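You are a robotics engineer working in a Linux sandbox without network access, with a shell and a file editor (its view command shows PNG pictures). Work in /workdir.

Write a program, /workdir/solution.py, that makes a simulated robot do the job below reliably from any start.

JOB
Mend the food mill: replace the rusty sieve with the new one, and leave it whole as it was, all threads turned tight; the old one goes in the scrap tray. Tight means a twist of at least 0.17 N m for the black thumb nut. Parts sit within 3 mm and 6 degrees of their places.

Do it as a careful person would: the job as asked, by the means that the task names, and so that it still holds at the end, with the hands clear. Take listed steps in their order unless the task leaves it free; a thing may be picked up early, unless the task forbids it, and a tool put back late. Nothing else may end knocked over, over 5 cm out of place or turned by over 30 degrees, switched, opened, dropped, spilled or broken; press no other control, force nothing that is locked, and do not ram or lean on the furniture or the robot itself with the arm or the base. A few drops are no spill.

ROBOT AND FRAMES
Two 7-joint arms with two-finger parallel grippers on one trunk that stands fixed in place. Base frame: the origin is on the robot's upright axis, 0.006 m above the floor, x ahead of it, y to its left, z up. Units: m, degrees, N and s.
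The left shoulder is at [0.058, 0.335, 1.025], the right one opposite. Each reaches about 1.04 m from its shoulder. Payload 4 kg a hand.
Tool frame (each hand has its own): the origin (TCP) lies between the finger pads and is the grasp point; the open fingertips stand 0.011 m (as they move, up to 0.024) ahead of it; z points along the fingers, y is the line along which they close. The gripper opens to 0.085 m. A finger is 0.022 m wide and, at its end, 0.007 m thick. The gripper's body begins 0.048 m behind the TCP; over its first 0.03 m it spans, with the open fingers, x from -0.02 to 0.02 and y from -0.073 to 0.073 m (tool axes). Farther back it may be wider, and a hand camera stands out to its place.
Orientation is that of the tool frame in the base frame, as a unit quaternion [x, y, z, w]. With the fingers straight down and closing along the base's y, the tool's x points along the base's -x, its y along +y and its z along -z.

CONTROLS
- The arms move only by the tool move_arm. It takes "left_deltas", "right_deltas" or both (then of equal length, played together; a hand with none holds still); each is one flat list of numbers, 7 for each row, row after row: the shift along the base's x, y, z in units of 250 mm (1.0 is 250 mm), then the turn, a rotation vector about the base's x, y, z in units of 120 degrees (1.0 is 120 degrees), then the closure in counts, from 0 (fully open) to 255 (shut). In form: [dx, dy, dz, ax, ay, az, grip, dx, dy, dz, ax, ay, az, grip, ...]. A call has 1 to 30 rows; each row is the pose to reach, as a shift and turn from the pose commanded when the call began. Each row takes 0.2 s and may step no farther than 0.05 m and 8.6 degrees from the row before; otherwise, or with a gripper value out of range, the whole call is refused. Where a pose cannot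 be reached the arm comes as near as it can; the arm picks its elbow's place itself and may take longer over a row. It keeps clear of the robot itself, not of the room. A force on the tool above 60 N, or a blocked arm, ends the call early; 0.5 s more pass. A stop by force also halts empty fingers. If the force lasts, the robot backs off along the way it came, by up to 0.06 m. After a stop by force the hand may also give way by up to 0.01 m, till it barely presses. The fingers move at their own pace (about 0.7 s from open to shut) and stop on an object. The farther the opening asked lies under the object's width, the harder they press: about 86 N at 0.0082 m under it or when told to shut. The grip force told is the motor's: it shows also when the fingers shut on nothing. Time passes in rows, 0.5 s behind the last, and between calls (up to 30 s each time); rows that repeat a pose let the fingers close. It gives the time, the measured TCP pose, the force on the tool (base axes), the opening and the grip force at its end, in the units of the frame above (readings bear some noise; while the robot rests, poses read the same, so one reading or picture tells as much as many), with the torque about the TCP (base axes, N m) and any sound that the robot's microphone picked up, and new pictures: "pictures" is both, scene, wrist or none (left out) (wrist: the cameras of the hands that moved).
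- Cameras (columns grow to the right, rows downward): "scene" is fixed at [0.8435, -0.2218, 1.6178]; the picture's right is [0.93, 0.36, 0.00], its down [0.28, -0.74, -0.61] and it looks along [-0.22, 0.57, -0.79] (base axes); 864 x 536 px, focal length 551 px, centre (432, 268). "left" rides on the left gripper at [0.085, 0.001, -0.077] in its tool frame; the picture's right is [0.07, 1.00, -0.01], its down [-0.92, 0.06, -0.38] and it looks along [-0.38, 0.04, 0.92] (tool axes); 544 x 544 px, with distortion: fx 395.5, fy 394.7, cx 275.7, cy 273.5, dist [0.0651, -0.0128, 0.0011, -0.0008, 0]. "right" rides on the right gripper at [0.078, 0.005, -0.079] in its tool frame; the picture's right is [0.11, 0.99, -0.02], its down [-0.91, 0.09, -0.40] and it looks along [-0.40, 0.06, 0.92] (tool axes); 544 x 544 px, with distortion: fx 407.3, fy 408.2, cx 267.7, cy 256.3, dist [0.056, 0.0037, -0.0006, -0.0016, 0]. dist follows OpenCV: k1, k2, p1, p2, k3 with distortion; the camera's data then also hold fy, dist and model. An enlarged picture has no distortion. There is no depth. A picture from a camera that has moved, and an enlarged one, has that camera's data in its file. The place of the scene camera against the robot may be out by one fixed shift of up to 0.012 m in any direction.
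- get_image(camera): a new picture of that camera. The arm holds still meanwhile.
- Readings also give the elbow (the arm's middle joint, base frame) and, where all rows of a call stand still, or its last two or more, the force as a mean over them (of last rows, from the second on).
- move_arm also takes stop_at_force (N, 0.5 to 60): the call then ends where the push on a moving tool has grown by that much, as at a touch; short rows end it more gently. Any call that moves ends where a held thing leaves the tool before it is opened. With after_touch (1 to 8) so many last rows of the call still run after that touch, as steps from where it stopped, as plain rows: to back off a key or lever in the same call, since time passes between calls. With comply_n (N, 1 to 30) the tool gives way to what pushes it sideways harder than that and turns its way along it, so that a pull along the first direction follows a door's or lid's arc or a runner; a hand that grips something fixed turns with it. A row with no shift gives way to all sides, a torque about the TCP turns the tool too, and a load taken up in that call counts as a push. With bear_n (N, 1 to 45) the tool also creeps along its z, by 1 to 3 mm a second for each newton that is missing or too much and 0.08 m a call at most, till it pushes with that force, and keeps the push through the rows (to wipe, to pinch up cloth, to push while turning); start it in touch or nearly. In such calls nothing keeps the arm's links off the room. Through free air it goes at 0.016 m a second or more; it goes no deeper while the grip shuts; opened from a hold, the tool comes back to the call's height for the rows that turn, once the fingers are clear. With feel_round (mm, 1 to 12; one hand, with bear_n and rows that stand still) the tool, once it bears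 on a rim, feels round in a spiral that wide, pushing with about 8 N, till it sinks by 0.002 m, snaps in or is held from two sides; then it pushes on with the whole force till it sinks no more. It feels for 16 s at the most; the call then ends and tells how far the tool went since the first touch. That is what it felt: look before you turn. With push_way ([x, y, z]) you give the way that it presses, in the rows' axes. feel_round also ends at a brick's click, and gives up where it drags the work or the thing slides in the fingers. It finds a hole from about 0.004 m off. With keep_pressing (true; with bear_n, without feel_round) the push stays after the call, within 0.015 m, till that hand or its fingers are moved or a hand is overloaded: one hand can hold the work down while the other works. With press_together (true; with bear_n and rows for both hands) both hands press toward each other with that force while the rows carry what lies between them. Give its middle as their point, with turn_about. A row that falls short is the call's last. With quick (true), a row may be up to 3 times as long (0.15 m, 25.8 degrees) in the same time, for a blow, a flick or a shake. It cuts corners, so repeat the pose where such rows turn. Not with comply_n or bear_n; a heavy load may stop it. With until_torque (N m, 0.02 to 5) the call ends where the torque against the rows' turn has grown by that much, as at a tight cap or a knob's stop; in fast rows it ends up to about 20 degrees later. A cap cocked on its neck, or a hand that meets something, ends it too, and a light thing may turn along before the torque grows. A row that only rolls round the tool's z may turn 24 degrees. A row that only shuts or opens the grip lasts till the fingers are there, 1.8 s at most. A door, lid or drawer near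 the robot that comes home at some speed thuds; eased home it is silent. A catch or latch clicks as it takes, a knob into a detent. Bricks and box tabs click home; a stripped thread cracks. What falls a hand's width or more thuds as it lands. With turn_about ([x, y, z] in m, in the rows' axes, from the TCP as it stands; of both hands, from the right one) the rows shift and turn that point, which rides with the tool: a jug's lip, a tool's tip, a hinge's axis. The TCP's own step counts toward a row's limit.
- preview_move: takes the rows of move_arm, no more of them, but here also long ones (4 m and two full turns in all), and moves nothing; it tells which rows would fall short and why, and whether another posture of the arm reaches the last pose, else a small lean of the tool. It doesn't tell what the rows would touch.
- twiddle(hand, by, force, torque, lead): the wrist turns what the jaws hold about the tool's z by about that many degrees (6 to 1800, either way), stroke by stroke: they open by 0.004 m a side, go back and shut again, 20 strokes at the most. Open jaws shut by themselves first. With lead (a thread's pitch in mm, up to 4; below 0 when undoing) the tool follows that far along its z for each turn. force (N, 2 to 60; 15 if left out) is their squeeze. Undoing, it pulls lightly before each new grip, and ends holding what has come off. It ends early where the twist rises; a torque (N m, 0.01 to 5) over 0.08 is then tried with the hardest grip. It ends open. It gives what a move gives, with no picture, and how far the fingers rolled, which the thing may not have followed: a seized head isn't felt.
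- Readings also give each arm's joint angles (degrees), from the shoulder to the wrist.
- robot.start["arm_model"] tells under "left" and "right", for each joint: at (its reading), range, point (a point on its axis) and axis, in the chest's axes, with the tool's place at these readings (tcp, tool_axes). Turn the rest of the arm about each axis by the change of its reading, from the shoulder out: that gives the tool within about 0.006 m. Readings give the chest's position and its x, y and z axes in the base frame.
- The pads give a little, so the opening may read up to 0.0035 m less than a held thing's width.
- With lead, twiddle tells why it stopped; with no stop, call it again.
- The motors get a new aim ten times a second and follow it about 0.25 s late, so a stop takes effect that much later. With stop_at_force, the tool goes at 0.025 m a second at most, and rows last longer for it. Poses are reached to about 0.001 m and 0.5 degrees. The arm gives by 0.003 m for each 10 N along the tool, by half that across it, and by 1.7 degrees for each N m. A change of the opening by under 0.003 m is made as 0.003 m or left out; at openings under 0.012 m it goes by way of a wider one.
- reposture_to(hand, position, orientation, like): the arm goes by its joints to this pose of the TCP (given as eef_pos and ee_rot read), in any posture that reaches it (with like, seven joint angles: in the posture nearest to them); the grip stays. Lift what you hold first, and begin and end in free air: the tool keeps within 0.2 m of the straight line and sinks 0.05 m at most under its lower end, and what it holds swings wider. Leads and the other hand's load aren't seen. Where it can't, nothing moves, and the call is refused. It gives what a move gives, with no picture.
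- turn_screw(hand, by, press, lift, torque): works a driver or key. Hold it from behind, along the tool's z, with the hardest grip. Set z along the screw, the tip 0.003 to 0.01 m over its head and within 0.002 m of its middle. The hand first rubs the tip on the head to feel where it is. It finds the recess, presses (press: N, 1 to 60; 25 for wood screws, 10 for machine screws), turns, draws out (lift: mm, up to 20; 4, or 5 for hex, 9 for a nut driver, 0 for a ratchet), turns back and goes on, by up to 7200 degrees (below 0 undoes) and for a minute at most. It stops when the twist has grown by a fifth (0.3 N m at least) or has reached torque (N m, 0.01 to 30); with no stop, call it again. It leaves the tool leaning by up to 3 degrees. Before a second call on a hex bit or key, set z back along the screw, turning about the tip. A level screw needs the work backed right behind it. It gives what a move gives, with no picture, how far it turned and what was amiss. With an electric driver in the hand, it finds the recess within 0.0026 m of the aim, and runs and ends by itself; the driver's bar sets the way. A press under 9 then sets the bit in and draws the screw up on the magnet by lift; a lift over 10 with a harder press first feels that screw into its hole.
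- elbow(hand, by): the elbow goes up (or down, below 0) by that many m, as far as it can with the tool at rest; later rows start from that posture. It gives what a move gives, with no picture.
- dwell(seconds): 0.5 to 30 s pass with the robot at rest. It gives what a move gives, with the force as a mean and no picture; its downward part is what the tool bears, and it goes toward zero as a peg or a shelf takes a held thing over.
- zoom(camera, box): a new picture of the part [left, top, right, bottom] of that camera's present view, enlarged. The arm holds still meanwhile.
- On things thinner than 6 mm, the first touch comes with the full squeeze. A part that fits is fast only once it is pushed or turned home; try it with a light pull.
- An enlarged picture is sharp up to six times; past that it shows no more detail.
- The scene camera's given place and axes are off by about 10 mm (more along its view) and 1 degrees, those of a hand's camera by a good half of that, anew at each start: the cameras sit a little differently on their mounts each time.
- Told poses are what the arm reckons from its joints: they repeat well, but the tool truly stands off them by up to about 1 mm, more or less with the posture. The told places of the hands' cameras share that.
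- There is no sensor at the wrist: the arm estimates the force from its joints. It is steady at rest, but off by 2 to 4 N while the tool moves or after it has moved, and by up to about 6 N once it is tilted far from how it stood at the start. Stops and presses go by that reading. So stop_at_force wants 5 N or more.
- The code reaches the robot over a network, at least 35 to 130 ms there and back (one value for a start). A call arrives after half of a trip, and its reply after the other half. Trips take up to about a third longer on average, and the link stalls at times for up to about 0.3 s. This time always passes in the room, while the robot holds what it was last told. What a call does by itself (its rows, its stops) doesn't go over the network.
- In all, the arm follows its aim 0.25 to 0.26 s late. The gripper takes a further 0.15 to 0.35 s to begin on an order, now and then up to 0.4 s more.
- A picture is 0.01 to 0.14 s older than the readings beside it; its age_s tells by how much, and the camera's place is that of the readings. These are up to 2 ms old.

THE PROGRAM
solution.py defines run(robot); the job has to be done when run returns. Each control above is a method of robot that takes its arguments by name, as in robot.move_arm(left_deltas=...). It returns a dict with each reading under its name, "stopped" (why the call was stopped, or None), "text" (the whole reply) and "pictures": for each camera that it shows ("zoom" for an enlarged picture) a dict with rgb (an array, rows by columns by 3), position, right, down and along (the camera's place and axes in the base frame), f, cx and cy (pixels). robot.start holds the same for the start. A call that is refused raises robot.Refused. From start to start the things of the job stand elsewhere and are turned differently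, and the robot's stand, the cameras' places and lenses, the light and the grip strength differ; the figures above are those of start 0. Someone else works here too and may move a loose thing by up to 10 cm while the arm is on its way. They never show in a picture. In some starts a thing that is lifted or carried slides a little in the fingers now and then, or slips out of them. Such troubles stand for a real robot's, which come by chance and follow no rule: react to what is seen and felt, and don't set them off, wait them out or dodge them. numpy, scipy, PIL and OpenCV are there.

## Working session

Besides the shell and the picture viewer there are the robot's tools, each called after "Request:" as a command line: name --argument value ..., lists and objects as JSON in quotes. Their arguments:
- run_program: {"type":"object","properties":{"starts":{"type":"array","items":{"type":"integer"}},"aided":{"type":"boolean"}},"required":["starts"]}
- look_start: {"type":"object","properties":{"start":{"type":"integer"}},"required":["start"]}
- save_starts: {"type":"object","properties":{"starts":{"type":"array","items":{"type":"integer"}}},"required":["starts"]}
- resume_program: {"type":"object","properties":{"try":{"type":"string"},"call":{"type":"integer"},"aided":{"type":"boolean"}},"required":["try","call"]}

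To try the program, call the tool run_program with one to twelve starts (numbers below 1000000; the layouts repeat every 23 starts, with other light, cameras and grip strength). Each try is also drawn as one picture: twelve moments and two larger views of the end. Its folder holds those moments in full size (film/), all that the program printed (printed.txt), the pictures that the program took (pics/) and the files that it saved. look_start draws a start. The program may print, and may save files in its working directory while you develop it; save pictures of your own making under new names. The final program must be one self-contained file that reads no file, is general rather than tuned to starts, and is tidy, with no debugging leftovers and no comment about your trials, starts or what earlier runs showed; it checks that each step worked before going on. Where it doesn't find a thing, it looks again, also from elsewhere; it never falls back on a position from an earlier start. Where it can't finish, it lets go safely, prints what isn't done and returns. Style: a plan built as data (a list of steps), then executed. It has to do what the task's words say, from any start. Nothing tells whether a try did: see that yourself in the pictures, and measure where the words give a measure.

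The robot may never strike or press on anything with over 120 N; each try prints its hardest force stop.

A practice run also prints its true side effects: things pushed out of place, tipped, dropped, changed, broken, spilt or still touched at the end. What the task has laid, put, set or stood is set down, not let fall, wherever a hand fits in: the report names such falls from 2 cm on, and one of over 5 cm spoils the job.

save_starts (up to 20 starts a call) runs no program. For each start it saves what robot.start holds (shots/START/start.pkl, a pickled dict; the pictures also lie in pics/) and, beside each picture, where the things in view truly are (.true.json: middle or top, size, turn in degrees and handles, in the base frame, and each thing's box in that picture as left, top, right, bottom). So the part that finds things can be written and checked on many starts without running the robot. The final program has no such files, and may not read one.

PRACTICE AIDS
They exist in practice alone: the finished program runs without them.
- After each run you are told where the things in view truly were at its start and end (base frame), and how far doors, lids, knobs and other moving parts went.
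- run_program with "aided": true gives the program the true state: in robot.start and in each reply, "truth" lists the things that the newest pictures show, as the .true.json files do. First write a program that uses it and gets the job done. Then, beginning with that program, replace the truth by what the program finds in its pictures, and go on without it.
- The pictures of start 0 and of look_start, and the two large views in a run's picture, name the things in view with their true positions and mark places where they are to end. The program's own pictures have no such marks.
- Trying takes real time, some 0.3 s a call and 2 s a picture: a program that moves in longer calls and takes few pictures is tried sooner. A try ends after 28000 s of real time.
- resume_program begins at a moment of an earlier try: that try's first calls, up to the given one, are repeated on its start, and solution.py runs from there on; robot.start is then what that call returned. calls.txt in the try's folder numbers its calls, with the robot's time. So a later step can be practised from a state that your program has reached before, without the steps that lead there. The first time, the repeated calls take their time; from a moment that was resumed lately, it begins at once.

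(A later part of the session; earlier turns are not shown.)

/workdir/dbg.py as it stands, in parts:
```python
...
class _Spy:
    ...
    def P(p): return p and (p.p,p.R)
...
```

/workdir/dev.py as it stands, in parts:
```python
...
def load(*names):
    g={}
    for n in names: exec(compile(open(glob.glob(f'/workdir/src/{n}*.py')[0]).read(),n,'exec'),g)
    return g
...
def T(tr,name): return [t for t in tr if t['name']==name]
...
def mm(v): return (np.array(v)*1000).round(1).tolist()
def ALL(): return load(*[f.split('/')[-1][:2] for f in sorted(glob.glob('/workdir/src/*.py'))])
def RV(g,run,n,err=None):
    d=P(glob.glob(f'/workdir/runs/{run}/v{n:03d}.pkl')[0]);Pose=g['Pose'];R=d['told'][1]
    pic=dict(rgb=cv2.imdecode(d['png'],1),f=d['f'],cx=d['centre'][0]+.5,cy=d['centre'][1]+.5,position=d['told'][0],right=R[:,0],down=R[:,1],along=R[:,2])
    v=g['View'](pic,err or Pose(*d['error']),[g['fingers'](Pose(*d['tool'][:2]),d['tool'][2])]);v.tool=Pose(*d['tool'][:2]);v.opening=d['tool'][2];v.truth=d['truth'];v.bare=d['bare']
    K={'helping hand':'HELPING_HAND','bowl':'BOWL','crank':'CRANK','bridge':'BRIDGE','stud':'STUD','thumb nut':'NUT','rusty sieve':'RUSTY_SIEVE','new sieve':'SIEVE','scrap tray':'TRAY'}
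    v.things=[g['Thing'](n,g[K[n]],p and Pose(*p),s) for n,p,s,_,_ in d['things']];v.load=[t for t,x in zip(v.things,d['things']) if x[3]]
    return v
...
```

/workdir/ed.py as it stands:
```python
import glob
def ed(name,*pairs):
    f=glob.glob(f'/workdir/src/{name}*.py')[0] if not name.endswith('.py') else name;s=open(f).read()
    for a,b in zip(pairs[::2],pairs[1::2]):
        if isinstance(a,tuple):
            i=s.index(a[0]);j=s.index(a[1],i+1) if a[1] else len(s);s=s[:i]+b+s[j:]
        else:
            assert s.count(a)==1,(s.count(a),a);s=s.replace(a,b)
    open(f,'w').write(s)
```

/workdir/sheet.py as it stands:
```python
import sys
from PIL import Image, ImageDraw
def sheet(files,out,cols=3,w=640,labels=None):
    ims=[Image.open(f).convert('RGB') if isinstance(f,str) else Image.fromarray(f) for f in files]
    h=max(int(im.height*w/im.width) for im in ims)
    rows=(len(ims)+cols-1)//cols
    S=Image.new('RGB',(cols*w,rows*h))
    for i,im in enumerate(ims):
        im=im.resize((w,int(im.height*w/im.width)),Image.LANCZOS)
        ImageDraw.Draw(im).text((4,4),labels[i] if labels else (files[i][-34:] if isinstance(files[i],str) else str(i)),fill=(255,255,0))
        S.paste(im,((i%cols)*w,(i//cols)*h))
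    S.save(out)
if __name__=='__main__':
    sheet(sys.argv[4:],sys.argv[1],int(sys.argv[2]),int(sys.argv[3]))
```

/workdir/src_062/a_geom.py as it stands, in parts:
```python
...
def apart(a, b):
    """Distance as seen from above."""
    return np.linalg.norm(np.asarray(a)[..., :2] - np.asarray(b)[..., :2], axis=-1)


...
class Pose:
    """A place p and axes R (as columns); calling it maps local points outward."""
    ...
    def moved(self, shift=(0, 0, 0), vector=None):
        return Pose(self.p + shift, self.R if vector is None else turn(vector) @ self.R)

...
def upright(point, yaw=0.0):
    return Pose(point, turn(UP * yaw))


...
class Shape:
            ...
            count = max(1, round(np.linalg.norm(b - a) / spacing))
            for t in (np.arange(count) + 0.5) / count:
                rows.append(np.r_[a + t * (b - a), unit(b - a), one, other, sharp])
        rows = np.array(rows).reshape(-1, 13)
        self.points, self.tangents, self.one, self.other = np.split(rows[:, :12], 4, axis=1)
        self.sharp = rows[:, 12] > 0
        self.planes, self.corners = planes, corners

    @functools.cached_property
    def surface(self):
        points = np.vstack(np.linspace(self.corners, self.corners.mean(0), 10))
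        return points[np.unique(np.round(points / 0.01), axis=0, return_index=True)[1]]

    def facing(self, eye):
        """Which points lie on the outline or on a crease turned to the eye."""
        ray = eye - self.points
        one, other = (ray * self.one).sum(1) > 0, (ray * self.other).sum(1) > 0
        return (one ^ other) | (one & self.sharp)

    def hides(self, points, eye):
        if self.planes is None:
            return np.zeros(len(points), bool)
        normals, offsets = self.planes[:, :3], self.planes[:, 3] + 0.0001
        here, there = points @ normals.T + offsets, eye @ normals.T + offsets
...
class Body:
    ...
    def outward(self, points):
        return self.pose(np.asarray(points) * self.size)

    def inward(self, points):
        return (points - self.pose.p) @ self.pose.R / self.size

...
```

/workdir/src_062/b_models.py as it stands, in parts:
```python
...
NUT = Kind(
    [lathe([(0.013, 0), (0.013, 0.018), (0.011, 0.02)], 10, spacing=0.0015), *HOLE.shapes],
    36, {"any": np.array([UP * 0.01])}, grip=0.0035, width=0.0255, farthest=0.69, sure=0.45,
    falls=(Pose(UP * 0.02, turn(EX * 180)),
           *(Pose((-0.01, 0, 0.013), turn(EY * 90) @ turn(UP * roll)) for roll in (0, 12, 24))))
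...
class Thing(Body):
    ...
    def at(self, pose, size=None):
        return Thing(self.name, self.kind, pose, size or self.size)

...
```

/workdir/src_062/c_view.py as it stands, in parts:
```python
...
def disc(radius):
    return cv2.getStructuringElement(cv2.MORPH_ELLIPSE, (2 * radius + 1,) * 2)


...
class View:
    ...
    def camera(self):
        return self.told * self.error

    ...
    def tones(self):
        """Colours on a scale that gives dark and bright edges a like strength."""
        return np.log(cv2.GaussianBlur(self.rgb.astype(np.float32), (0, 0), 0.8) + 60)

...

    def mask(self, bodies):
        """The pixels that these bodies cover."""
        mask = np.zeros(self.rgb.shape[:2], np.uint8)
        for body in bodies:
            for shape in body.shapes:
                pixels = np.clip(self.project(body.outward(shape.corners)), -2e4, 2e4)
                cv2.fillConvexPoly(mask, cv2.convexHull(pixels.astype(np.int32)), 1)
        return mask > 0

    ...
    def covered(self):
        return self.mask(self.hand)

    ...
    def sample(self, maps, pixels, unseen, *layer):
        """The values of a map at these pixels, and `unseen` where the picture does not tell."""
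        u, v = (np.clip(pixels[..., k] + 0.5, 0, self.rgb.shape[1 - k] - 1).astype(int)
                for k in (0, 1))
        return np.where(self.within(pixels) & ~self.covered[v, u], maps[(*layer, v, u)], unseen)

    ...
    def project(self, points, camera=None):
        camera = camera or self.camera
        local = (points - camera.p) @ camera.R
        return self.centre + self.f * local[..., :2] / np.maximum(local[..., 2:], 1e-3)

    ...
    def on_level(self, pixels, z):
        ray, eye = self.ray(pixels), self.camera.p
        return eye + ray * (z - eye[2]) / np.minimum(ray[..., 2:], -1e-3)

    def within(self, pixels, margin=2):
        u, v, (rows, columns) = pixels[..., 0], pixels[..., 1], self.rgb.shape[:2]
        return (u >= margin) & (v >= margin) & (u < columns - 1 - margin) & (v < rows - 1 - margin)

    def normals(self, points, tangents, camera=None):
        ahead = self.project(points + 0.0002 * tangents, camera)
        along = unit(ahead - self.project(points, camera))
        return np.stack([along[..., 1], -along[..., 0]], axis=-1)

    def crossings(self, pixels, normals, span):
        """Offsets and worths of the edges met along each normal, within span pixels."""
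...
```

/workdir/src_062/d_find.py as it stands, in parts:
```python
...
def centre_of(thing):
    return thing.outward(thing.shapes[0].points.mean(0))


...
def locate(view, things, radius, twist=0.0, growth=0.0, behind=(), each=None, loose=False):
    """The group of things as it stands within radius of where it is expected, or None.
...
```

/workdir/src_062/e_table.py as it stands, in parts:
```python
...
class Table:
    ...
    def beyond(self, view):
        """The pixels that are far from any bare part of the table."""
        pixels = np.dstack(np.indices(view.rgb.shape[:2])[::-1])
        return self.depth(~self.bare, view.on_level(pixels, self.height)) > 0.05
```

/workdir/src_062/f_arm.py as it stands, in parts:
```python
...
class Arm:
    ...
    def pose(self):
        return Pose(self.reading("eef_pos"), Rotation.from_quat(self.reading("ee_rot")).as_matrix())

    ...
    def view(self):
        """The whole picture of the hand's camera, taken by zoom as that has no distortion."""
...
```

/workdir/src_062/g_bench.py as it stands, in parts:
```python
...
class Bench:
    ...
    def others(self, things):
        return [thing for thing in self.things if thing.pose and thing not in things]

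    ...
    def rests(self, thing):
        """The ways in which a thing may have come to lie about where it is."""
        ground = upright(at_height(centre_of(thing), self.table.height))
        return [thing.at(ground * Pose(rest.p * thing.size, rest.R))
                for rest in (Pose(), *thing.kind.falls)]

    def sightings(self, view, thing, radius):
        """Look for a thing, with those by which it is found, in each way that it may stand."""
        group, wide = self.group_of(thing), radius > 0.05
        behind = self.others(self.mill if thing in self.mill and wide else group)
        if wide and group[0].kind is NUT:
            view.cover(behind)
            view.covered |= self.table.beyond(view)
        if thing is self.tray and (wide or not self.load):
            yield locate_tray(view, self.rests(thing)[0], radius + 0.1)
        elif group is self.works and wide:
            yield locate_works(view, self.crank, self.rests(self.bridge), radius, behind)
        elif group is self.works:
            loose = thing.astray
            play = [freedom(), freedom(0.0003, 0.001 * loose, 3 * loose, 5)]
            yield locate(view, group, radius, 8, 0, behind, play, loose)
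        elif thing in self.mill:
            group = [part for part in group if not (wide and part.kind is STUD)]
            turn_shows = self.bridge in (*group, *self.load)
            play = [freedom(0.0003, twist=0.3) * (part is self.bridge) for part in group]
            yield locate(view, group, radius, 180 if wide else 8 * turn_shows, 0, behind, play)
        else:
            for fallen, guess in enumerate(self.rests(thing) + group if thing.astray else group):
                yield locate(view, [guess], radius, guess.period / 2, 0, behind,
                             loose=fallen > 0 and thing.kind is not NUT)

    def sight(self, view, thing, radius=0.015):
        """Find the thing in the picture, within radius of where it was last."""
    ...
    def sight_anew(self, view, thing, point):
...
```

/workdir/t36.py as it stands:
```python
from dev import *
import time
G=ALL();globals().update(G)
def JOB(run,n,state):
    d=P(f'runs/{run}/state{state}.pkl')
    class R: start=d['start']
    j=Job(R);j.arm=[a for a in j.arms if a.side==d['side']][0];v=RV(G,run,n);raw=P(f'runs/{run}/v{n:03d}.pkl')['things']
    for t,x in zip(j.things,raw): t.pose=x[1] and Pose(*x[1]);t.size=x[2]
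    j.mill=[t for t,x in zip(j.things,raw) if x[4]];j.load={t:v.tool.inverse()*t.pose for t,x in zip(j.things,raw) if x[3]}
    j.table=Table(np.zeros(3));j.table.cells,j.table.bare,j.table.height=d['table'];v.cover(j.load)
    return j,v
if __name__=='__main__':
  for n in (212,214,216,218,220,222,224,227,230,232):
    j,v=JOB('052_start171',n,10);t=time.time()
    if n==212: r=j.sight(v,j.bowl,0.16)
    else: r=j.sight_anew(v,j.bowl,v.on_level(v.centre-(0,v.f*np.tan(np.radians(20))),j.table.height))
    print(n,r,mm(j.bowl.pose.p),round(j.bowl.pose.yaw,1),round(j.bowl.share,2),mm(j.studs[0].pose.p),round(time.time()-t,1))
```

Request:
run_program --starts '[203,204,205,206,207,208,209,210,223,224]'

```text
start 203: the program ran to its end; ended at 807 s after 350 calls; force stops 0; side effects: none; picture: runs/062_start203/film.png
truly, at the start (base frame, m): food mill bowl middle [0.543, 0.658, 0.772], turned -14.0 degrees; new sieve middle [0.687, 0.332, 0.736], turned -134.0 degrees; mill paddle middle [0.596, 0.644, 0.786], turned -14.0 degrees; blue mill bridge middle [0.596, 0.644, 0.805], turned -14.0 degrees; black thumb nut middle [0.571, 0.547, 0.821], turned 21.0 degrees; black thumb nut middle [0.621, 0.741, 0.82], turned -158.0 degrees; mill crank middle [0.624, 0.637, 0.832], turned -14.0 degrees; rusty sieve middle [0.596, 0.644, 0.755], turned -14.0 degrees; scrap top [0.841, 0.172, 0.728], turned -33.0 degrees; tablecloth clip middle [0.624, -0.134, 0.746], turned 41.0 degrees
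truly, at the end (base frame, m): food mill bowl middle [0.541, 0.657, 0.772], turned -13.0 degrees; new sieve middle [0.594, 0.644, 0.755], turned -165.0 degrees; mill paddle middle [0.595, 0.644, 0.786], turned -12.0 degrees; blue mill bridge middle [0.595, 0.644, 0.805], turned -13.0 degrees; black thumb nut middle [0.572, 0.547, 0.82], turned 39.0 degrees; black thumb nut middle [0.618, 0.742, 0.82], turned 133.0 degrees; mill crank middle [0.623, 0.638, 0.832], turned -12.0 degrees; rusty sieve middle [0.841, 0.171, 0.74], turned 4.0 degrees; scrap top [0.841, 0.172, 0.728], turned -33.0 degrees
The mill is mended.

start 204: the program ran to its end; ended at 964 s after 395 calls; force stops 0; side effects: none; picture: runs/062_start204/film.png
truly, at the start (base frame, m): food mill bowl middle [0.525, 0.587, 0.761], turned -21.0 degrees; new sieve middle [0.719, 0.429, 0.725], turned -149.0 degrees; mill paddle middle [0.577, 0.567, 0.775], turned -21.0 degrees; blue mill bridge middle [0.576, 0.567, 0.795], turned -21.0 degrees; black thumb nut middle [0.54, 0.474, 0.809], turned -21.0 degrees; black thumb nut middle [0.612, 0.661, 0.809], turned -21.0 degrees; mill crank middle [0.603, 0.557, 0.821], turned -21.0 degrees; rusty sieve middle [0.576, 0.567, 0.744], turned -21.0 degrees; scrap top [0.828, 0.269, 0.718], turned -48.0 degrees; tablecloth clip middle [0.637, -0.082, 0.736], turned 43.0 degrees
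truly, at the end (base frame, m): food mill bowl middle [0.525, 0.587, 0.761], turned -20.0 degrees; new sieve middle [0.576, 0.568, 0.744], turned 162.0 degrees; mill paddle middle [0.576, 0.568, 0.775], turned -21.0 degrees; blue mill bridge middle [0.576, 0.568, 0.795], turned -20.0 degrees; black thumb nut middle [0.543, 0.474, 0.809], turned 146.0 degrees; black thumb nut middle [0.61, 0.663, 0.809], turned 162.0 degrees; mill crank middle [0.603, 0.558, 0.821], turned -21.0 degrees; rusty sieve middle [0.828, 0.27, 0.729], turned 15.0 degrees; scrap top [0.828, 0.269, 0.718], turned -48.0 degrees
The mill is mended.

start 205: the program ran to its end; ended at 930 s after 390 calls; force stops 0; side effects: none; picture: runs/062_start205/film.png
truly, at the start (base frame, m): food mill bowl middle [0.605, 0.499, 0.766], turned -87.0 degrees; new sieve middle [0.73, 0.215, 0.73], turned -57.0 degrees; mill paddle middle [0.608, 0.445, 0.78], turned -87.0 degrees; blue mill bridge middle [0.608, 0.446, 0.799], turned -87.0 degrees; black thumb nut middle [0.509, 0.44, 0.813], turned 48.0 degrees; black thumb nut middle [0.706, 0.451, 0.813], turned -87.0 degrees; mill crank middle [0.609, 0.417, 0.825], turned -87.0 degrees; rusty sieve middle [0.608, 0.446, 0.749], turned -87.0 degrees; scrap top [0.848, 0.091, 0.723], turned -62.0 degrees; tablecloth clip middle [0.593, -0.22, 0.741], turned 32.0 degrees
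truly, at the end (base frame, m): food mill bowl middle [0.604, 0.5, 0.766], turned -86.0 degrees; new sieve middle [0.607, 0.446, 0.749], turned -161.0 degrees; mill paddle middle [0.607, 0.446, 0.78], turned -85.0 degrees; blue mill bridge middle [0.607, 0.446, 0.799], turned -86.0 degrees; black thumb nut middle [0.509, 0.439, 0.813], turned 51.0 degrees; black thumb nut middle [0.706, 0.454, 0.813], turned -72.0 degrees; mill crank middle [0.609, 0.418, 0.825], turned -85.0 degrees; rusty sieve middle [0.848, 0.089, 0.734], turned 7.0 degrees; scrap top [0.848, 0.091, 0.723], turned -62.0 degrees
Trouble: the fingers have missed the new sieve
The mill is mended.

start 206: the program ran to its end; ended at 846 s after 357 calls; force stops 0; side effects: none; picture: runs/062_start206/film.png
truly, at the start (base frame, m): food mill bowl middle [0.519, 0.638, 0.763], turned -56.0 degrees; new sieve middle [0.608, 0.393, 0.725], turned -70.0 degrees; mill paddle middle [0.551, 0.59, 0.777], turned -56.0 degrees; blue mill bridge middle [0.551, 0.591, 0.797], turned -56.0 degrees; black thumb nut middle [0.465, 0.532, 0.812], turned -56.0 degrees; black thumb nut middle [0.638, 0.649, 0.814], turned 46.0 degrees; mill crank middle [0.568, 0.566, 0.825], turned -56.0 degrees; rusty sieve middle [0.551, 0.591, 0.745], turned -56.0 degrees; scrap top [0.807, 0.363, 0.717], turned -29.0 degrees; tablecloth clip middle [0.645, -0.016, 0.735], turned 51.0 degrees
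truly, at the end (base frame, m): food mill bowl middle [0.517, 0.639, 0.763], turned -55.0 degrees; new sieve middle [0.549, 0.592, 0.745], turned -146.0 degrees; mill paddle middle [0.549, 0.591, 0.777], turned -55.0 degrees; blue mill bridge middle [0.55, 0.591, 0.797], turned -55.0 degrees; black thumb nut middle [0.465, 0.532, 0.812], turned -36.0 degrees; black thumb nut middle [0.636, 0.652, 0.812], turned -167.0 degrees; mill crank middle [0.566, 0.567, 0.825], turned -55.0 degrees; rusty sieve middle [0.807, 0.363, 0.729], turned 19.0 degrees; scrap top [0.807, 0.363, 0.717], turned -29.0 degrees
Trouble: stopped in row 7 (left hand): the held thing left the tool; the commanded pose is now the measured one
The mill is mended.

start 207: the program ran to its end; ended at 836 s after 351 calls; force stops 0; side effects: none; picture: runs/062_start207/film.png
truly, at the start (base frame, m): food mill bowl middle [0.586, 0.601, 0.761], turned -56.0 degrees; new sieve middle [0.718, 0.376, 0.725], turned 21.0 degrees; mill paddle middle [0.617, 0.557, 0.774], turned -56.0 degrees; blue mill bridge middle [0.616, 0.557, 0.793], turned -56.0 degrees; black thumb nut middle [0.536, 0.502, 0.807], turned -56.0 degrees; black thumb nut middle [0.697, 0.611, 0.808], turned 162.0 degrees; mill crank middle [0.632, 0.533, 0.819], turned -56.0 degrees; rusty sieve middle [0.616, 0.557, 0.744], turned -56.0 degrees; scrap top [0.864, 0.178, 0.718], turned -36.0 degrees; tablecloth clip middle [0.636, -0.12, 0.736], turned 39.0 degrees
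truly, at the end (base frame, m): food mill bowl middle [0.586, 0.602, 0.761], turned -55.0 degrees; new sieve middle [0.615, 0.558, 0.744], turned -57.0 degrees; mill paddle middle [0.615, 0.558, 0.774], turned -56.0 degrees; blue mill bridge middle [0.616, 0.558, 0.793], turned -55.0 degrees; black thumb nut middle [0.537, 0.502, 0.807], turned 86.0 degrees; black thumb nut middle [0.696, 0.614, 0.807], turned 61.0 degrees; mill crank middle [0.631, 0.535, 0.819], turned -56.0 degrees; rusty sieve middle [0.864, 0.178, 0.73], turned 8.0 degrees; scrap top [0.864, 0.178, 0.718], turned -36.0 degrees
The mill is mended.

start 208: the program ran to its end; ended at 769 s after 323 calls; force stops 0; side effects: none; picture: runs/062_start208/film.png
truly, at the start (base frame, m): food mill bowl middle [0.547, 0.594, 0.761], turned -48.0 degrees; new sieve middle [0.675, 0.381, 0.725], turned -42.0 degrees; mill paddle middle [0.583, 0.553, 0.775], turned -48.0 degrees; blue mill bridge middle [0.583, 0.553, 0.795], turned -48.0 degrees; black thumb nut middle [0.508, 0.486, 0.811], turned -171.0 degrees; black thumb nut middle [0.658, 0.62, 0.81], turned -76.0 degrees; mill crank middle [0.603, 0.532, 0.821], turned -48.0 degrees; rusty sieve middle [0.583, 0.553, 0.744], turned -48.0 degrees; scrap top [0.834, 0.31, 0.717], turned -55.0 degrees
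truly, at the end (base frame, m): food mill bowl middle [0.546, 0.594, 0.761], turned -48.0 degrees; new sieve middle [0.582, 0.553, 0.744], turned -114.0 degrees; mill paddle middle [0.582, 0.553, 0.775], turned -48.0 degrees; blue mill bridge middle [0.582, 0.553, 0.795], turned -48.0 degrees; black thumb nut middle [0.508, 0.485, 0.809], turned 144.0 degrees; black thumb nut middle [0.657, 0.621, 0.809], turned 130.0 degrees; mill crank middle [0.601, 0.531, 0.821], turned -48.0 degrees; rusty sieve middle [0.834, 0.309, 0.729], turned 18.0 degrees; scrap top [0.834, 0.31, 0.717], turned -55.0 degrees; leaflet middle [0.942, 0.624, 0.844], turned -40.0 degrees
The mill is mended.

start 209: the program ran to its end; ended at 778 s after 348 calls; force stops 0; side effects: none; picture: runs/062_start209/film.png
truly, at the start (base frame, m): food mill bowl middle [0.671, 0.415, 0.761], turned -92.0 degrees; new sieve middle [0.865, 0.238, 0.724], turned 147.0 degrees; mill paddle middle [0.669, 0.359, 0.776], turned -92.0 degrees; blue mill bridge middle [0.669, 0.359, 0.796], turned -92.0 degrees; black thumb nut middle [0.567, 0.363, 0.811], turned -46.0 degrees; black thumb nut middle [0.771, 0.355, 0.81], turned 37.0 degrees; mill crank middle [0.668, 0.33, 0.822], turned -92.0 degrees; rusty sieve middle [0.669, 0.359, 0.744], turned -92.0 degrees; scrap top [0.9, 0.091, 0.716], turned -75.0 degrees; tablecloth clip middle [0.64, -0.218, 0.735], turned 32.0 degrees; magazine middle [0.777, -0.504, 0.788], turned 26.0 degrees; magazine middle [0.778, -0.491, 0.778], turned 45.0 degrees; magazine middle [0.781, -0.511, 0.798], turned 29.0 degrees; magazine middle [0.779, -0.491, 0.768], turned 20.0 degrees; magazine middle [0.79, -0.505, 0.758], turned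 24.0 degrees
truly, at the end (base frame, m): food mill bowl middle [0.67, 0.417, 0.761], turned -91.0 degrees; new sieve middle [0.669, 0.361, 0.744], turned 41.0 degrees; mill paddle middle [0.669, 0.36, 0.776], turned -91.0 degrees; blue mill bridge middle [0.668, 0.361, 0.796], turned -91.0 degrees; black thumb nut middle [0.567, 0.363, 0.81], turned -84.0 degrees; black thumb nut middle [0.771, 0.359, 0.81], turned 108.0 degrees; mill crank middle [0.668, 0.331, 0.822], turned -91.0 degrees; rusty sieve middle [0.901, 0.09, 0.728], turned -1.0 degrees; scrap top [0.9, 0.091, 0.716], turned -75.0 degrees
The mill is mended.

start 210: the program ran to its end; ended at 941 s after 390 calls; force stops 0; side effects: none; picture: runs/062_start210/film.png
truly, at the start (base frame, m): food mill bowl middle [0.519, 0.642, 0.775], turned -51.0 degrees; new sieve middle [0.715, 0.417, 0.74], turned -41.0 degrees; mill paddle middle [0.553, 0.6, 0.789], turned -51.0 degrees; blue mill bridge middle [0.553, 0.6, 0.808], turned -51.0 degrees; black thumb nut middle [0.476, 0.539, 0.822], turned -51.0 degrees; black thumb nut middle [0.629, 0.661, 0.823], turned -112.0 degrees; mill crank middle [0.57, 0.578, 0.834], turned -51.0 degrees; rusty sieve middle [0.553, 0.6, 0.759], turned -51.0 degrees; scrap top [0.818, 0.312, 0.733], turned -51.0 degrees; tablecloth clip middle [0.665, -0.03, 0.751], turned 50.0 degrees
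truly, at the end (base frame, m): food mill bowl middle [0.517, 0.642, 0.775], turned -50.0 degrees; new sieve middle [0.55, 0.601, 0.759], turned -117.0 degrees; mill paddle middle [0.551, 0.601, 0.789], turned -50.0 degrees; blue mill bridge middle [0.551, 0.601, 0.808], turned -50.0 degrees; black thumb nut middle [0.477, 0.538, 0.822], turned 148.0 degrees; black thumb nut middle [0.626, 0.664, 0.822], turned -47.0 degrees; mill crank middle [0.569, 0.579, 0.834], turned -50.0 degrees; rusty sieve middle [0.818, 0.312, 0.744], turned 17.0 degrees; scrap top [0.818, 0.312, 0.733], turned -51.0 degrees
The mill is mended.

start 223: the program ran to its end; ended at 920 s after 394 calls; force stops 0; side effects: none; picture: runs/062_start223/film.png
truly, at the start (base frame, m): food mill bowl middle [0.636, 0.603, 0.778], turned -67.0 degrees; new sieve middle [0.764, 0.371, 0.741], turned 19.0 degrees; mill paddle middle [0.658, 0.552, 0.792], turned -67.0 degrees; blue mill bridge middle [0.658, 0.552, 0.812], turned -67.0 degrees; black thumb nut middle [0.564, 0.511, 0.827], turned -67.0 degrees; black thumb nut middle [0.752, 0.592, 0.829], turned -74.0 degrees; mill crank middle [0.67, 0.525, 0.839], turned -67.0 degrees; rusty sieve middle [0.658, 0.552, 0.76], turned -67.0 degrees; scrap top [0.948, 0.149, 0.733], turned -41.0 degrees; tablecloth clip middle [0.71, -0.142, 0.751], turned 38.0 degrees; magazine middle [0.875, -0.413, 0.804], turned 32.0 degrees; magazine middle [0.88, -0.42, 0.814], turned 35.0 degrees; magazine middle [0.875, -0.399, 0.794], turned 51.0 degrees; magazine middle [0.876, -0.4, 0.784], turned 25.0 degrees; magazine middle [0.888, -0.412, 0.774], turned 30.0 degrees
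truly, at the end (base frame, m): food mill bowl middle [0.635, 0.604, 0.778], turned -66.0 degrees; new sieve middle [0.657, 0.552, 0.76], turned -67.0 degrees; mill paddle middle [0.657, 0.552, 0.792], turned -67.0 degrees; blue mill bridge middle [0.658, 0.552, 0.812], turned -66.0 degrees; black thumb nut middle [0.564, 0.511, 0.827], turned 111.0 degrees; black thumb nut middle [0.752, 0.593, 0.827], turned 91.0 degrees; mill crank middle [0.668, 0.525, 0.839], turned -67.0 degrees; rusty sieve middle [0.947, 0.149, 0.744], turned 2.0 degrees; scrap top [0.948, 0.149, 0.733], turned -41.0 degrees
Trouble: stopped in row 6 (left hand): the held thing left the tool; the commanded pose is now the measured one
The mill is mended.

start 224: the program ran to its end; ended at 891 s after 380 calls; force stops 0; side effects: none; picture: runs/062_start224/film.png
truly, at the start (base frame, m): food mill bowl middle [0.702, -0.395, 0.766], turned -126.0 degrees; new sieve middle [0.359, -0.778, 0.729], turned -70.0 degrees; mill paddle middle [0.669, -0.442, 0.781], turned -126.0 degrees; blue mill bridge middle [0.669, -0.442, 0.801], turned -126.0 degrees; black thumb nut middle [0.584, -0.38, 0.817], turned -126.0 degrees; black thumb nut middle [0.753, -0.503, 0.817], turned -31.0 degrees; mill crank middle [0.651, -0.466, 0.829], turned -126.0 degrees; rusty sieve middle [0.669, -0.442, 0.749], turned -126.0 degrees; scrap top [0.459, -0.569, 0.721], turned -125.0 degrees; scrap tray middle [0.459, -0.569, 0.728], turned -125.0 degrees; leaflet middle [0.663, -0.866, 0.848], turned -128.0 degrees
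truly, at the end (base frame, m): food mill bowl middle [0.702, -0.394, 0.766], turned -125.0 degrees; new sieve middle [0.669, -0.44, 0.749], turned -114.0 degrees; mill paddle middle [0.668, -0.441, 0.781], turned -126.0 degrees; blue mill bridge middle [0.669, -0.441, 0.801], turned -125.0 degrees; black thumb nut middle [0.584, -0.381, 0.816], turned 94.0 degrees; black thumb nut middle [0.754, -0.501, 0.816], turned -66.0 degrees; mill crank middle [0.651, -0.465, 0.829], turned -126.0 degrees; rusty sieve middle [0.458, -0.568, 0.733], turned -56.0 degrees; scrap top [0.459, -0.569, 0.721], turned -125.0 degrees; scrap tray middle [0.459, -0.569, 0.728], turned -125.0 degrees
The mill is mended.
```

```bash
cd /workdir && python3 sm.py 062 | sed 's/ tw .* h / h /' | cut -c1-200; for d in runs/062*; do echo -n "${d#*start}:$(awk '/STEP 11/{f=1} f' $d/log.txt | grep 'seen crank' | awk '{printf "%s ", $15}') "; done
```

```text
062_start203 h 0.4---+ 1.7----+ -0.3 0.1 F6@132l/s5 ev  low 
062_start204 h -0.5------+ -0.3------+ -1.5 0.1 F9@86l/s4 ev  low 116t.53
062_start205 h -0.1-----+ 0.0-----+ -1.2 0.1 F8@84l/s4 ev 221/s9! 226/s9?new low 
062_start206 h 0.9--+ -0.7---+ -0.1 -0.1 F7@130l/s5 ev 270/s14! low 
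062_start207 h 0.3---+ -0.5----+ -0.3 -1.1 F5@77l/s4 ev  low 
062_start208 h 0.8---+ 1.3---+ 0.1 -1.6 F9@128l/s5 ev  low 140t.56 146t.56
062_start209 h -0.0---+ 0.9--+ -0.0 -1.2 F7@130l/s5 ev  low 
062_start210 h 0.5-----+ -0.1------+ -0.3 0.2 F7@94l/s4 ev  low 
062_start223 h 1.7----+ -0.0-----+ 0.0 -1.3 F6@323l/s14 ev 193/s8! 316/s14?thumb low 319t.45
062_start224 h 0.8-----+ 0.2-----+ -0.1 -0.5 F7@93r/s4 ev  low 
203:0.91 0.82  204:0.84 0.86  205:0.86 0.83  206:0.87 0.89  207:0.86 0.93  208:0.74 0.80  209:0.86 0.89 0.89  210:0.82 0.89  223:0.85 0.86  224:0.81 0.85  
```

```bash
cd /workdir && cat > t44.py <<'E'
# wide search for a nut: shares of true nuts and of the best false candidates
from t36 import *
import re,multiprocessing as mp
NUT.sure=0.2
def measures(v,nut):
    eye=v.camera.p;s=NUT.shapes[0];ray=nut.inward(eye)-s.points
    keep=((ray*s.one).sum(1)>0)^((ray*s.other).sum(1)>0)
    pts=nut.outward(s.points[keep]);px=v.project(pts);nm=v.normals(pts,s.tangents[keep]@nut.pose.R.T)
    off,w=v.crossings(px,nm,2);sil=((w>0)&(abs(off)<1.1)).any(1).mean()
    c=px.mean(0);T=v.tones.mean(2)
    i=v.sample(T,c+(px-c)*0.75,np.nan);o=v.sample(T,c+(px-c)*1.35,np.nan)
    d=(o-i)[~np.isnan(o-i)]
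    return round(float(nut.share),2),round(float(sil),2),round(float((d>0.03).sum()/len(px)),2),round(float(np.median(d)) if len(d) else 0,2)
def one(a):
    run,n,step=a;out=[]
    try: j,v=JOB(run,n,max(3,step))
    except Exception as e: return []
    if j.load or v.camera.p[2]-j.table.height<0.29: return []
    for k,nut in enumerate(j.nuts):
        if nut in j.mill: continue
        m=[l for l in open(f'runs/{run}/log.txt') if l.startswith(f'{n} ') and 'seen thumb' in l]
        p0=nut.pose;c=centre_of(nut)
        if not v.within(v.project(c),20) or np.linalg.norm(c-v.camera.p)<0.36: continue
        j,v=JOB(run,n,max(3,step));nut=j.nuts[k];nut.astray=True;nut.pose=nut.pose.moved((0.05,-0.04,0))
        ok=j.sight(v,nut,0.16)
        if ok and (apart(centre_of(nut),c)<0.015 or m): out.append(('T',run,n,measures(v,nut),nut.pose.tilt,v.project(centre_of(nut))))
        elif not v.sample(v.covered,v.project(c),True): out.append(('MISS',run,n,measures(v,nut) if ok else None,0,v.project(c)))
        j,v=JOB(run,n,max(3,step))
    if step==2 and (n+int(run[-1]))%2==0:
        nut=j.nuts[0];j.mill.remove(nut);nut.astray=True
        d=P(f'runs/{run}/state3.pkl')
        for t,x in zip(j.things,d['things']): t.pose=x[1] and Pose(*x[1]);t.size=x[2]
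        if j.sight_anew(v,nut,v.on_level(v.centre,j.table.height)): out.append(('F',run,n,measures(v,nut),nut.pose.tilt,v.project(centre_of(nut))))
    return out
if __name__=='__main__':
    jobs=[]
    for d in sorted(glob.glob('runs/05[679]*')+glob.glob('runs/06[02]*')):
        for l in open(d+'/log.txt'):
            w=l.split()
            if ' STEP ' in l: step=int(w[3])
            if w[2:]==['view'] and step in(2,4,5,7,8,9,10,11,12,13,14):
                if P(f'{d}/v{int(w[0]):03d}.pkl')['told'][0][2]>1.0: jobs.append((d[5:],int(w[0]),step))
    print(len(jobs))
    with mp.Pool(2) as p: R=sum(p.map(one,jobs,4),[])
    pickle.dump(R,open('t44.pkl','wb'))
E
OMP_NUM_THREADS=1 timeout 570 python3 t44.py; python3 - <<'E'
import pickle,numpy as np
R=pickle.load(open('/workdir/t44.pkl','rb'))
for k in 'T','F':
    a=np.array([r[3] for r in R if r[0]==k]);print(k,len(a));print(np.percentile(a,[0,3,10,25,50,75,90,97,100],axis=0).T.round(2))
print([r[1:4] for r in R if r[0]=='MISS'])
E
```

```text
600Traceback (most recent call last):
  File "<stdin>", line 2, in <module>
FileNotFoundError: [Errno 2] No such file or directory: '/workdir/t44.pkl'
```

```bash
cd /workdir && cat > t45.py <<'E'
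import pickle,numpy as np
R=pickle.load(open('/workdir/t44.pkl','rb'))
for k in 'T','F':
    a=np.array([r[3] for r in R if r[0]==k]);print(k,len(a));print(np.percentile(a,[0,3,10,25,50,75,90,97,100],axis=0).T.round(2))
print([r[1:4] for r in R if r[0]=='MISS'])
E
OMP_NUM_THREADS=1 OPENBLAS_NUM_THREADS=1 python3 t44.py; python3 t45.py
```

```text
600
Still running in the background as job /tmp/bash_jobs.1000/314f22b1f334 (pid 14826).
```

```bash
cat /tmp/bash_jobs.1000/314f22b1f334/stdout | cut -c1-1500; tail -3 /tmp/bash_jobs.1000/314f22b1f334/stderr
```

```text
600
T 114
[[ 0.22  0.46  0.53  0.56  0.6   0.63  0.65  0.7   0.75]
 [ 0.11  0.53  0.77  0.81  0.87  0.93  0.96  0.98  1.  ]
 [ 0.26  0.5   0.78  0.9   1.    1.    1.    1.    1.  ]
 [-0.12  0.21  0.48  0.55  0.62  0.67  0.71  0.77  0.78]]
F 191
[[ 0.21  0.26  0.3   0.34  0.39  0.45  0.5   0.52  0.68]
 [ 0.09  0.16  0.22  0.29  0.37  0.45  0.51  0.64  0.93]
 [ 0.    0.    0.09  0.32  0.47  0.64  0.81  0.94  1.  ]
 [-0.79 -0.24 -0.07  0.01  0.09  0.16  0.26  0.56  0.69]]
[('059_start201', 145, (0.59, 0.96, 1.0, 0.64)), ('059_start201', 145, (0.0, 0.08, 0.09, -0.03)), ('059_start202', 211, (0.23, 0.26, 0.41, 0.02)), ('062_start205', 229, (0.29, 0.34, 0.11, -0.15))]
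```

```bash
cd /workdir && cat > t46.py <<'E'
from dev import *
G=ALL();R=P('t44.pkl');ims=[];lab=[]
key=lambda r:r[3][1]+r[3][2]
L=sorted([r for r in R if r[0]=='T'],key=key)[:12]+[r for r in R if r[0]=='MISS']+sorted([r for r in R if r[0]=='F'],key=key)[::-1][:16]
for k,run,n,m,tilt,u in L:
    v=RV(G,run,n);im=cv2.resize(cv2.getRectSubPix(v.rgb,(80,80),tuple(map(float,u))),(170,170),interpolation=cv2.INTER_CUBIC)
    im=np.ascontiguousarray((255*np.clip(im/190.,0,1)**0.7).astype(np.uint8));cv2.putText(im,' '.join('%d'%(x*100) for x in m),(2,165),0,0.5,(255,0,0),1);ims.append(im);lab.append(f'{k} {run[9:]} {n}')
sheet(ims,'v/a.jpg',8,170,lab)
E
python3 t46.py
```

```text
(no output)
```

View /workdir/v/a.jpg

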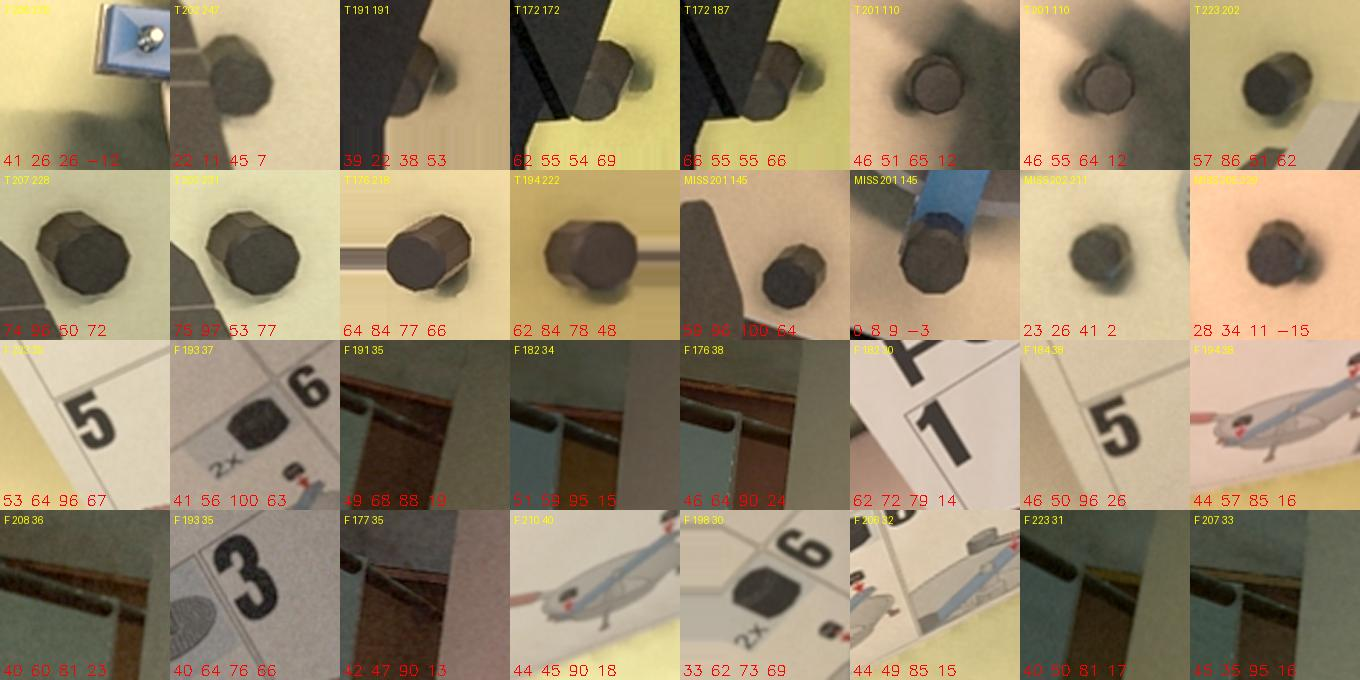

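```bash
cd /workdir && cat > t47.py <<'E'
from t36 import *
for run,n in (('059_start202',211),('062_start205',229)):
  for k in 0,1:
    j,v=JOB(run,n,9);nut=j.nuts[k];c=centre_of(nut);u=v.project(c)
    if not v.within(u,20): continue
    r=locate(v,[nut],0.015,18);print(run,k,u.round(),r and (round(r[0].share,2),mm(r[0].pose.p-nut.pose.p)),'grain',round(v.grain,4),end=' ')
    for sh in ((0.05,-0.04,0),(0.02,0.03,0),(-0.06,0,0)):
        j,v=JOB(run,n,9);nut=j.nuts[k];nut.astray=True;nut.pose=nut.pose.moved(sh)
        print([s and (round(float(s[0].share),2),round(float(apart(centre_of(s[0]),c)),3)) for s in j.sightings(v,nut,0.16)],bool(v.covered[int(u[1]),int(u[0])]))
E
python3 t47.py
```

```text
059_start202 0 [157. 151.] (np.float64(0.51), [1.6, -0.3, 0.0]) grain 0.0135 [(0.49, 0.003), (0.46, 0.002), None, None, None, (0.53, 0.002)] False
[(0.51, 0.003), (0.46, 0.002), None, None, None, (0.52, 0.002)] False
[(0.51, 0.003), None, None, None, None, (0.52, 0.002)] False
059_start202 1 [147. 355.] (np.float64(0.49), [1.8, 1.9, 0.0]) grain 0.0135 [None, None, None, None, None, None] False
[None, None, None, None, None, None] False
[None, None, None, None, None, None] False
062_start205 1 [220. 428.] (np.float64(0.56), [-0.5, -0.4, 0.0]) grain 0.0128 [None, None, None, None, None, None] False
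[None, None, None, None, None, None] False
[(0.54, 0.001), (0.53, 0.001), None, None, None, (0.55, 0.001)] False
```

```bash
cd /workdir && python3 - <<'E'
from ed import ed
ed('c_', '''    def mask(self, bodies):''', '''    @functools.cached_property
    def blots(self):
        """The pixels in and next to solid dark spots, such as a nut makes from afar."""
        fine, coarse = (cv2.morphologyEx(self.tones.mean(2), cv2.MORPH_CLOSE, disc(radius))
                        for radius in (6, 30))
        return cv2.dilate((coarse - fine > 0.1).astype(np.uint8), disc(8)) > 0

    def mask(self, bodies):''')
ed('g_', '''            view.covered |= self.table.beyond(view)
''', '''            view.covered |= self.table.beyond(view) | ~view.blots
''')
ed('/workdir/t44.py', ("    jobs=[]\n","    print(len(jobs))"), '''    jobs=[]
    for run,n in sorted({r[1:3] for r in P('t44_0.pkl') if r[0]!='F' or r[3][0]>0.37}):
        for l in open(f'runs/{run}/log.txt'):
            w=l.split()
            if ' STEP ' in l: step=int(w[3])
            if w[2:]==['view'] and int(w[0])==n: jobs.append((run,n,step))
''', "elif not v.sample(v.covered,v.project(c),True):", "elif not v.sample(v.mask(v.hand+j.others([nut])),v.project(c),True):")
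E
cp t44.pkl t44_0.pkl; OMP_NUM_THREADS=1 OPENBLAS_NUM_THREADS=1 python3 t44.py; python3 t45.py
```

```text
214
Still running in the background as job /tmp/bash_jobs.1000/16edddc75078 (pid 15260).
```

```bash
cd /workdir; cat /tmp/bash_jobs.1000/16edddc75078/stdout | cut -c1-1500; tail -3 /tmp/bash_jobs.1000/16edddc75078/stderr; diff -r src src_062; python3 - <<'E'
import pickle
for f in 't44_0.pkl','t44.pkl':
    R=pickle.load(open('/workdir/'+f,'rb'));print(f,[(th,sum(r[0]=='T' and r[3][0]>=th for r in R),sum(r[0]=='F' and r[3][0]>=th for r in R)) for th in (0.4,0.43,0.45,0.48,0.5)])
E
```

```text
214
T 114
[[ 0.23  0.46  0.54  0.56  0.6   0.63  0.65  0.7   0.75]
 [ 0.07  0.55  0.78  0.81  0.87  0.93  0.96  0.98  1.  ]
 [ 0.01  0.52  0.78  0.89  1.    1.    1.    1.    1.  ]
 [-0.19  0.38  0.48  0.55  0.62  0.67  0.71  0.77  0.78]]
F 115
[[ 0.2   0.31  0.35  0.39  0.42  0.46  0.5   0.52  0.68]
 [ 0.    0.18  0.28  0.35  0.42  0.49  0.56  0.63  0.68]
 [ 0.    0.    0.08  0.28  0.46  0.64  0.82  0.9   0.99]
 [-0.54 -0.28 -0.09  0.02  0.11  0.2   0.31  0.64  0.81]]
[('059_start201', 145, (0.59, 0.96, 1.0, 0.64)), ('059_start202', 211, (0.31, 0.27, 0.49, 0.05))]
diff -r src/c_view.py src_062/c_view.py
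70,76d69
<     @functools.cached_property
<     def blots(self):
<         """The pixels in and next to solid dark spots, such as a nut makes from afar."""
<         fine, coarse = (cv2.morphologyEx(self.tones.mean(2), cv2.MORPH_CLOSE, disc(radius))
<                         for radius in (6, 30))
<         return cv2.dilate((coarse - fine > 0.1).astype(np.uint8), disc(8)) > 0
< 
diff -r src/g_bench.py src_062/g_bench.py
80c80
<             view.covered |= self.table.beyond(view) | ~view.blots
---
>             view.covered |= self.table.beyond(view)
t44_0.pkl [(0.4, 112, 95), (0.43, 111, 68), (0.45, 111, 51), (0.48, 108, 29), (0.5, 107, 20)]
t44.pkl [(0.4, 113, 80), (0.43, 112, 52), (0.45, 112, 39), (0.48, 109, 20), (0.5, 108, 15)]
```

```bash
cd /workdir && cp src_062/c_view.py src_062/g_bench.py src/ && python3 - <<'E'
from ed import ed
ed('d_', '''def end_up(''', '''def dark_spots(view, level):
    """Places at this level that show as a nut does from afar, the darkest first."""
    fine, coarse = (cv2.morphologyEx(view.tones.mean(2), cv2.MORPH_CLOSE, disc(radius))
                    for radius in (6, 30))
    depth = cv2.GaussianBlur((coarse - fine) * ~view.covered, (0, 0), 5)
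    rows, columns = np.nonzero((depth == cv2.dilate(depth, disc(8))) & (depth > 0.08))
    return view.on_level(np.c_[columns, rows][np.argsort(-depth[rows, columns])], level)


def end_up(''')
ed('e_', ('    def beyond(self, view):', None), '''    def carries(self, point):
        """Whether the point is on or near a bare part of the table."""
        return self.depth(~self.bare, point) < 0.05


''')
ed('g_', '''            view.covered |= self.table.beyond(view)
        if thing is self.tray and''', '''            spots = dark_spots(view, self.table.height + 0.013)
            for spot in spots[self.table.carries(spots) & (apart(spots, thing.pose.p) < radius)][:3]:
                for guess in self.rests(thing.at(upright(spot))):
                    yield locate(view, [guess], 0.01, guess.period / 2, 0, behind)
        elif thing is self.tray and''')
E
sed -i 's/def carries(self, point):/def bears(self, points):/; s/Whether the point is on or near/Whether these points are on or near/; s/self.depth(~self.bare, point) < 0.05/self.depth(~self.bare, points) < 0.05/' src/e_table.py; sed -i 's/self.table.carries(/self.table.bears(/' src/g_bench.py; awk 'length>100' src/*.py
cp t44.pkl t44_1.pkl; time OMP_NUM_THREADS=1 OPENBLAS_NUM_THREADS=1 timeout 560 python3 t44.py; python3 t45.py; python3 - <<'E'
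import pickle
for f in 't44_0.pkl','t44.pkl':
    R=pickle.load(open('/workdir/'+f,'rb'));print(f,[(th,sum(r[0]=='T' and r[3][0]>=th for r in R),sum(r[0]=='F' and r[3][0]>=th for r in R)) for th in (0.4,0.43,0.45,0.48,0.5)])
E
```

```text
214
T 115
[[0.26 0.41 0.53 0.56 0.6  0.63 0.66 0.7  0.75]
 [0.18 0.43 0.76 0.81 0.86 0.92 0.95 0.98 1.  ]
 [0.22 0.45 0.78 0.92 1.   1.   1.   1.   1.  ]
 [0.05 0.24 0.47 0.56 0.62 0.67 0.72 0.77 0.79]]
F 116
[[ 0.21  0.25  0.3   0.35  0.4   0.45  0.5   0.55  0.62]
 [ 0.13  0.17  0.2   0.27  0.36  0.45  0.5   0.59  0.63]
 [ 0.01  0.15  0.26  0.36  0.5   0.73  0.84  0.96  1.  ]
 [-0.02  0.01  0.04  0.08  0.16  0.26  0.55  0.73  0.91]]
[('059_start201', 145, (0.6, 1.0, 1.0, 0.64))]
t44_0.pkl [(0.4, 112, 95), (0.43, 111, 68), (0.45, 111, 51), (0.48, 108, 29), (0.5, 107, 20)]
t44.pkl [(0.4, 111, 60), (0.43, 111, 43), (0.45, 111, 32), (0.48, 108, 22), (0.5, 107, 14)]
real	4m53.398s
user	9m37.546s
sys	0m1.402s
```

```bash
cd /workdir; python3 - <<'E'
import pickle
for f in 't44_0.pkl','t44.pkl':
    R=pickle.load(open('/workdir/'+f,'rb'));print(f,[(r[1][9:],r[2],r[3][0]) for r in sorted([r for r in R if r[0]=='T'],key=lambda r:r[3][0])[:9]])
E
sed -n 72,100p src/g_bench.py; tail -8 src/e_table.py
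```

```text
t44_0.pkl [('202', 247, 0.22), ('191', 191, 0.39), ('206', 276, 0.41), ('201', 110, 0.46), ('201', 110, 0.46), ('223', 319, 0.46), ('202', 211, 0.49), ('186', 263, 0.52), ('223', 202, 0.52)]
t44.pkl [('201', 110, 0.26), ('201', 110, 0.29), ('206', 276, 0.3), ('202', 247, 0.37), ('187', 322, 0.47), ('223', 202, 0.47), ('223', 319, 0.47), ('202', 211, 0.48), ('202', 211, 0.5)]
                for rest in (Pose(), *thing.kind.falls)]

    def sightings(self, view, thing, radius):
        """Look for a thing, with those by which it is found, in each way that it may stand."""
        group, wide = self.group_of(thing), radius > 0.05
        behind = self.others(self.mill if thing in self.mill and wide else group)
        if wide and group[0].kind is NUT:
            view.cover(behind)
            spots = dark_spots(view, self.table.height + 0.013)
            for spot in spots[self.table.bears(spots) & (apart(spots, thing.pose.p) < radius)][:3]:
                for guess in self.rests(thing.at(upright(spot))):
                    yield locate(view, [guess], 0.01, guess.period / 2, 0, behind)
        elif thing is self.tray and (wide or not self.load):
            yield locate_tray(view, self.rests(thing)[0], radius + 0.1)
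        elif group is self.works and wide:
            yield locate_works(view, self.crank, self.rests(self.bridge), radius, behind)
        elif group is self.works:
            loose = thing.astray
            play = [freedom(), freedom(0.0003, 0.001 * loose, 3 * loose, 5)]
            yield locate(view, group, radius, 8, 0, behind, play, loose)
        elif thing in self.mill:
            group = [part for part in group if not (wide and part.kind is STUD)]
            turn_shows = self.bridge in (*group, *self.load)
            play = [freedom(0.0003, twist=0.3) * (part is self.bridge) for part in group]
            yield locate(view, group, radius, 180 if wide else 8 * turn_shows, 0, behind, play)
        else:
            for fallen, guess in enumerate(self.rests(thing) + group if thing.astray else group):
                yield locate(view, [guess], radius, guess.period / 2, 0, behind,
                             loose=fallen > 0 and thing.kind is not NUT)
        top = np.vstack([self.cells[self.bare], point + ring(0.1, 0)])
        return -(ConvexHull(top[:, :2]).equations @ (*point[:2], 1)).max()

    def bears(self, points):
        """Whether these points are on or near a bare part of the table."""
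        return self.depth(~self.bare, points) < 0.05
```

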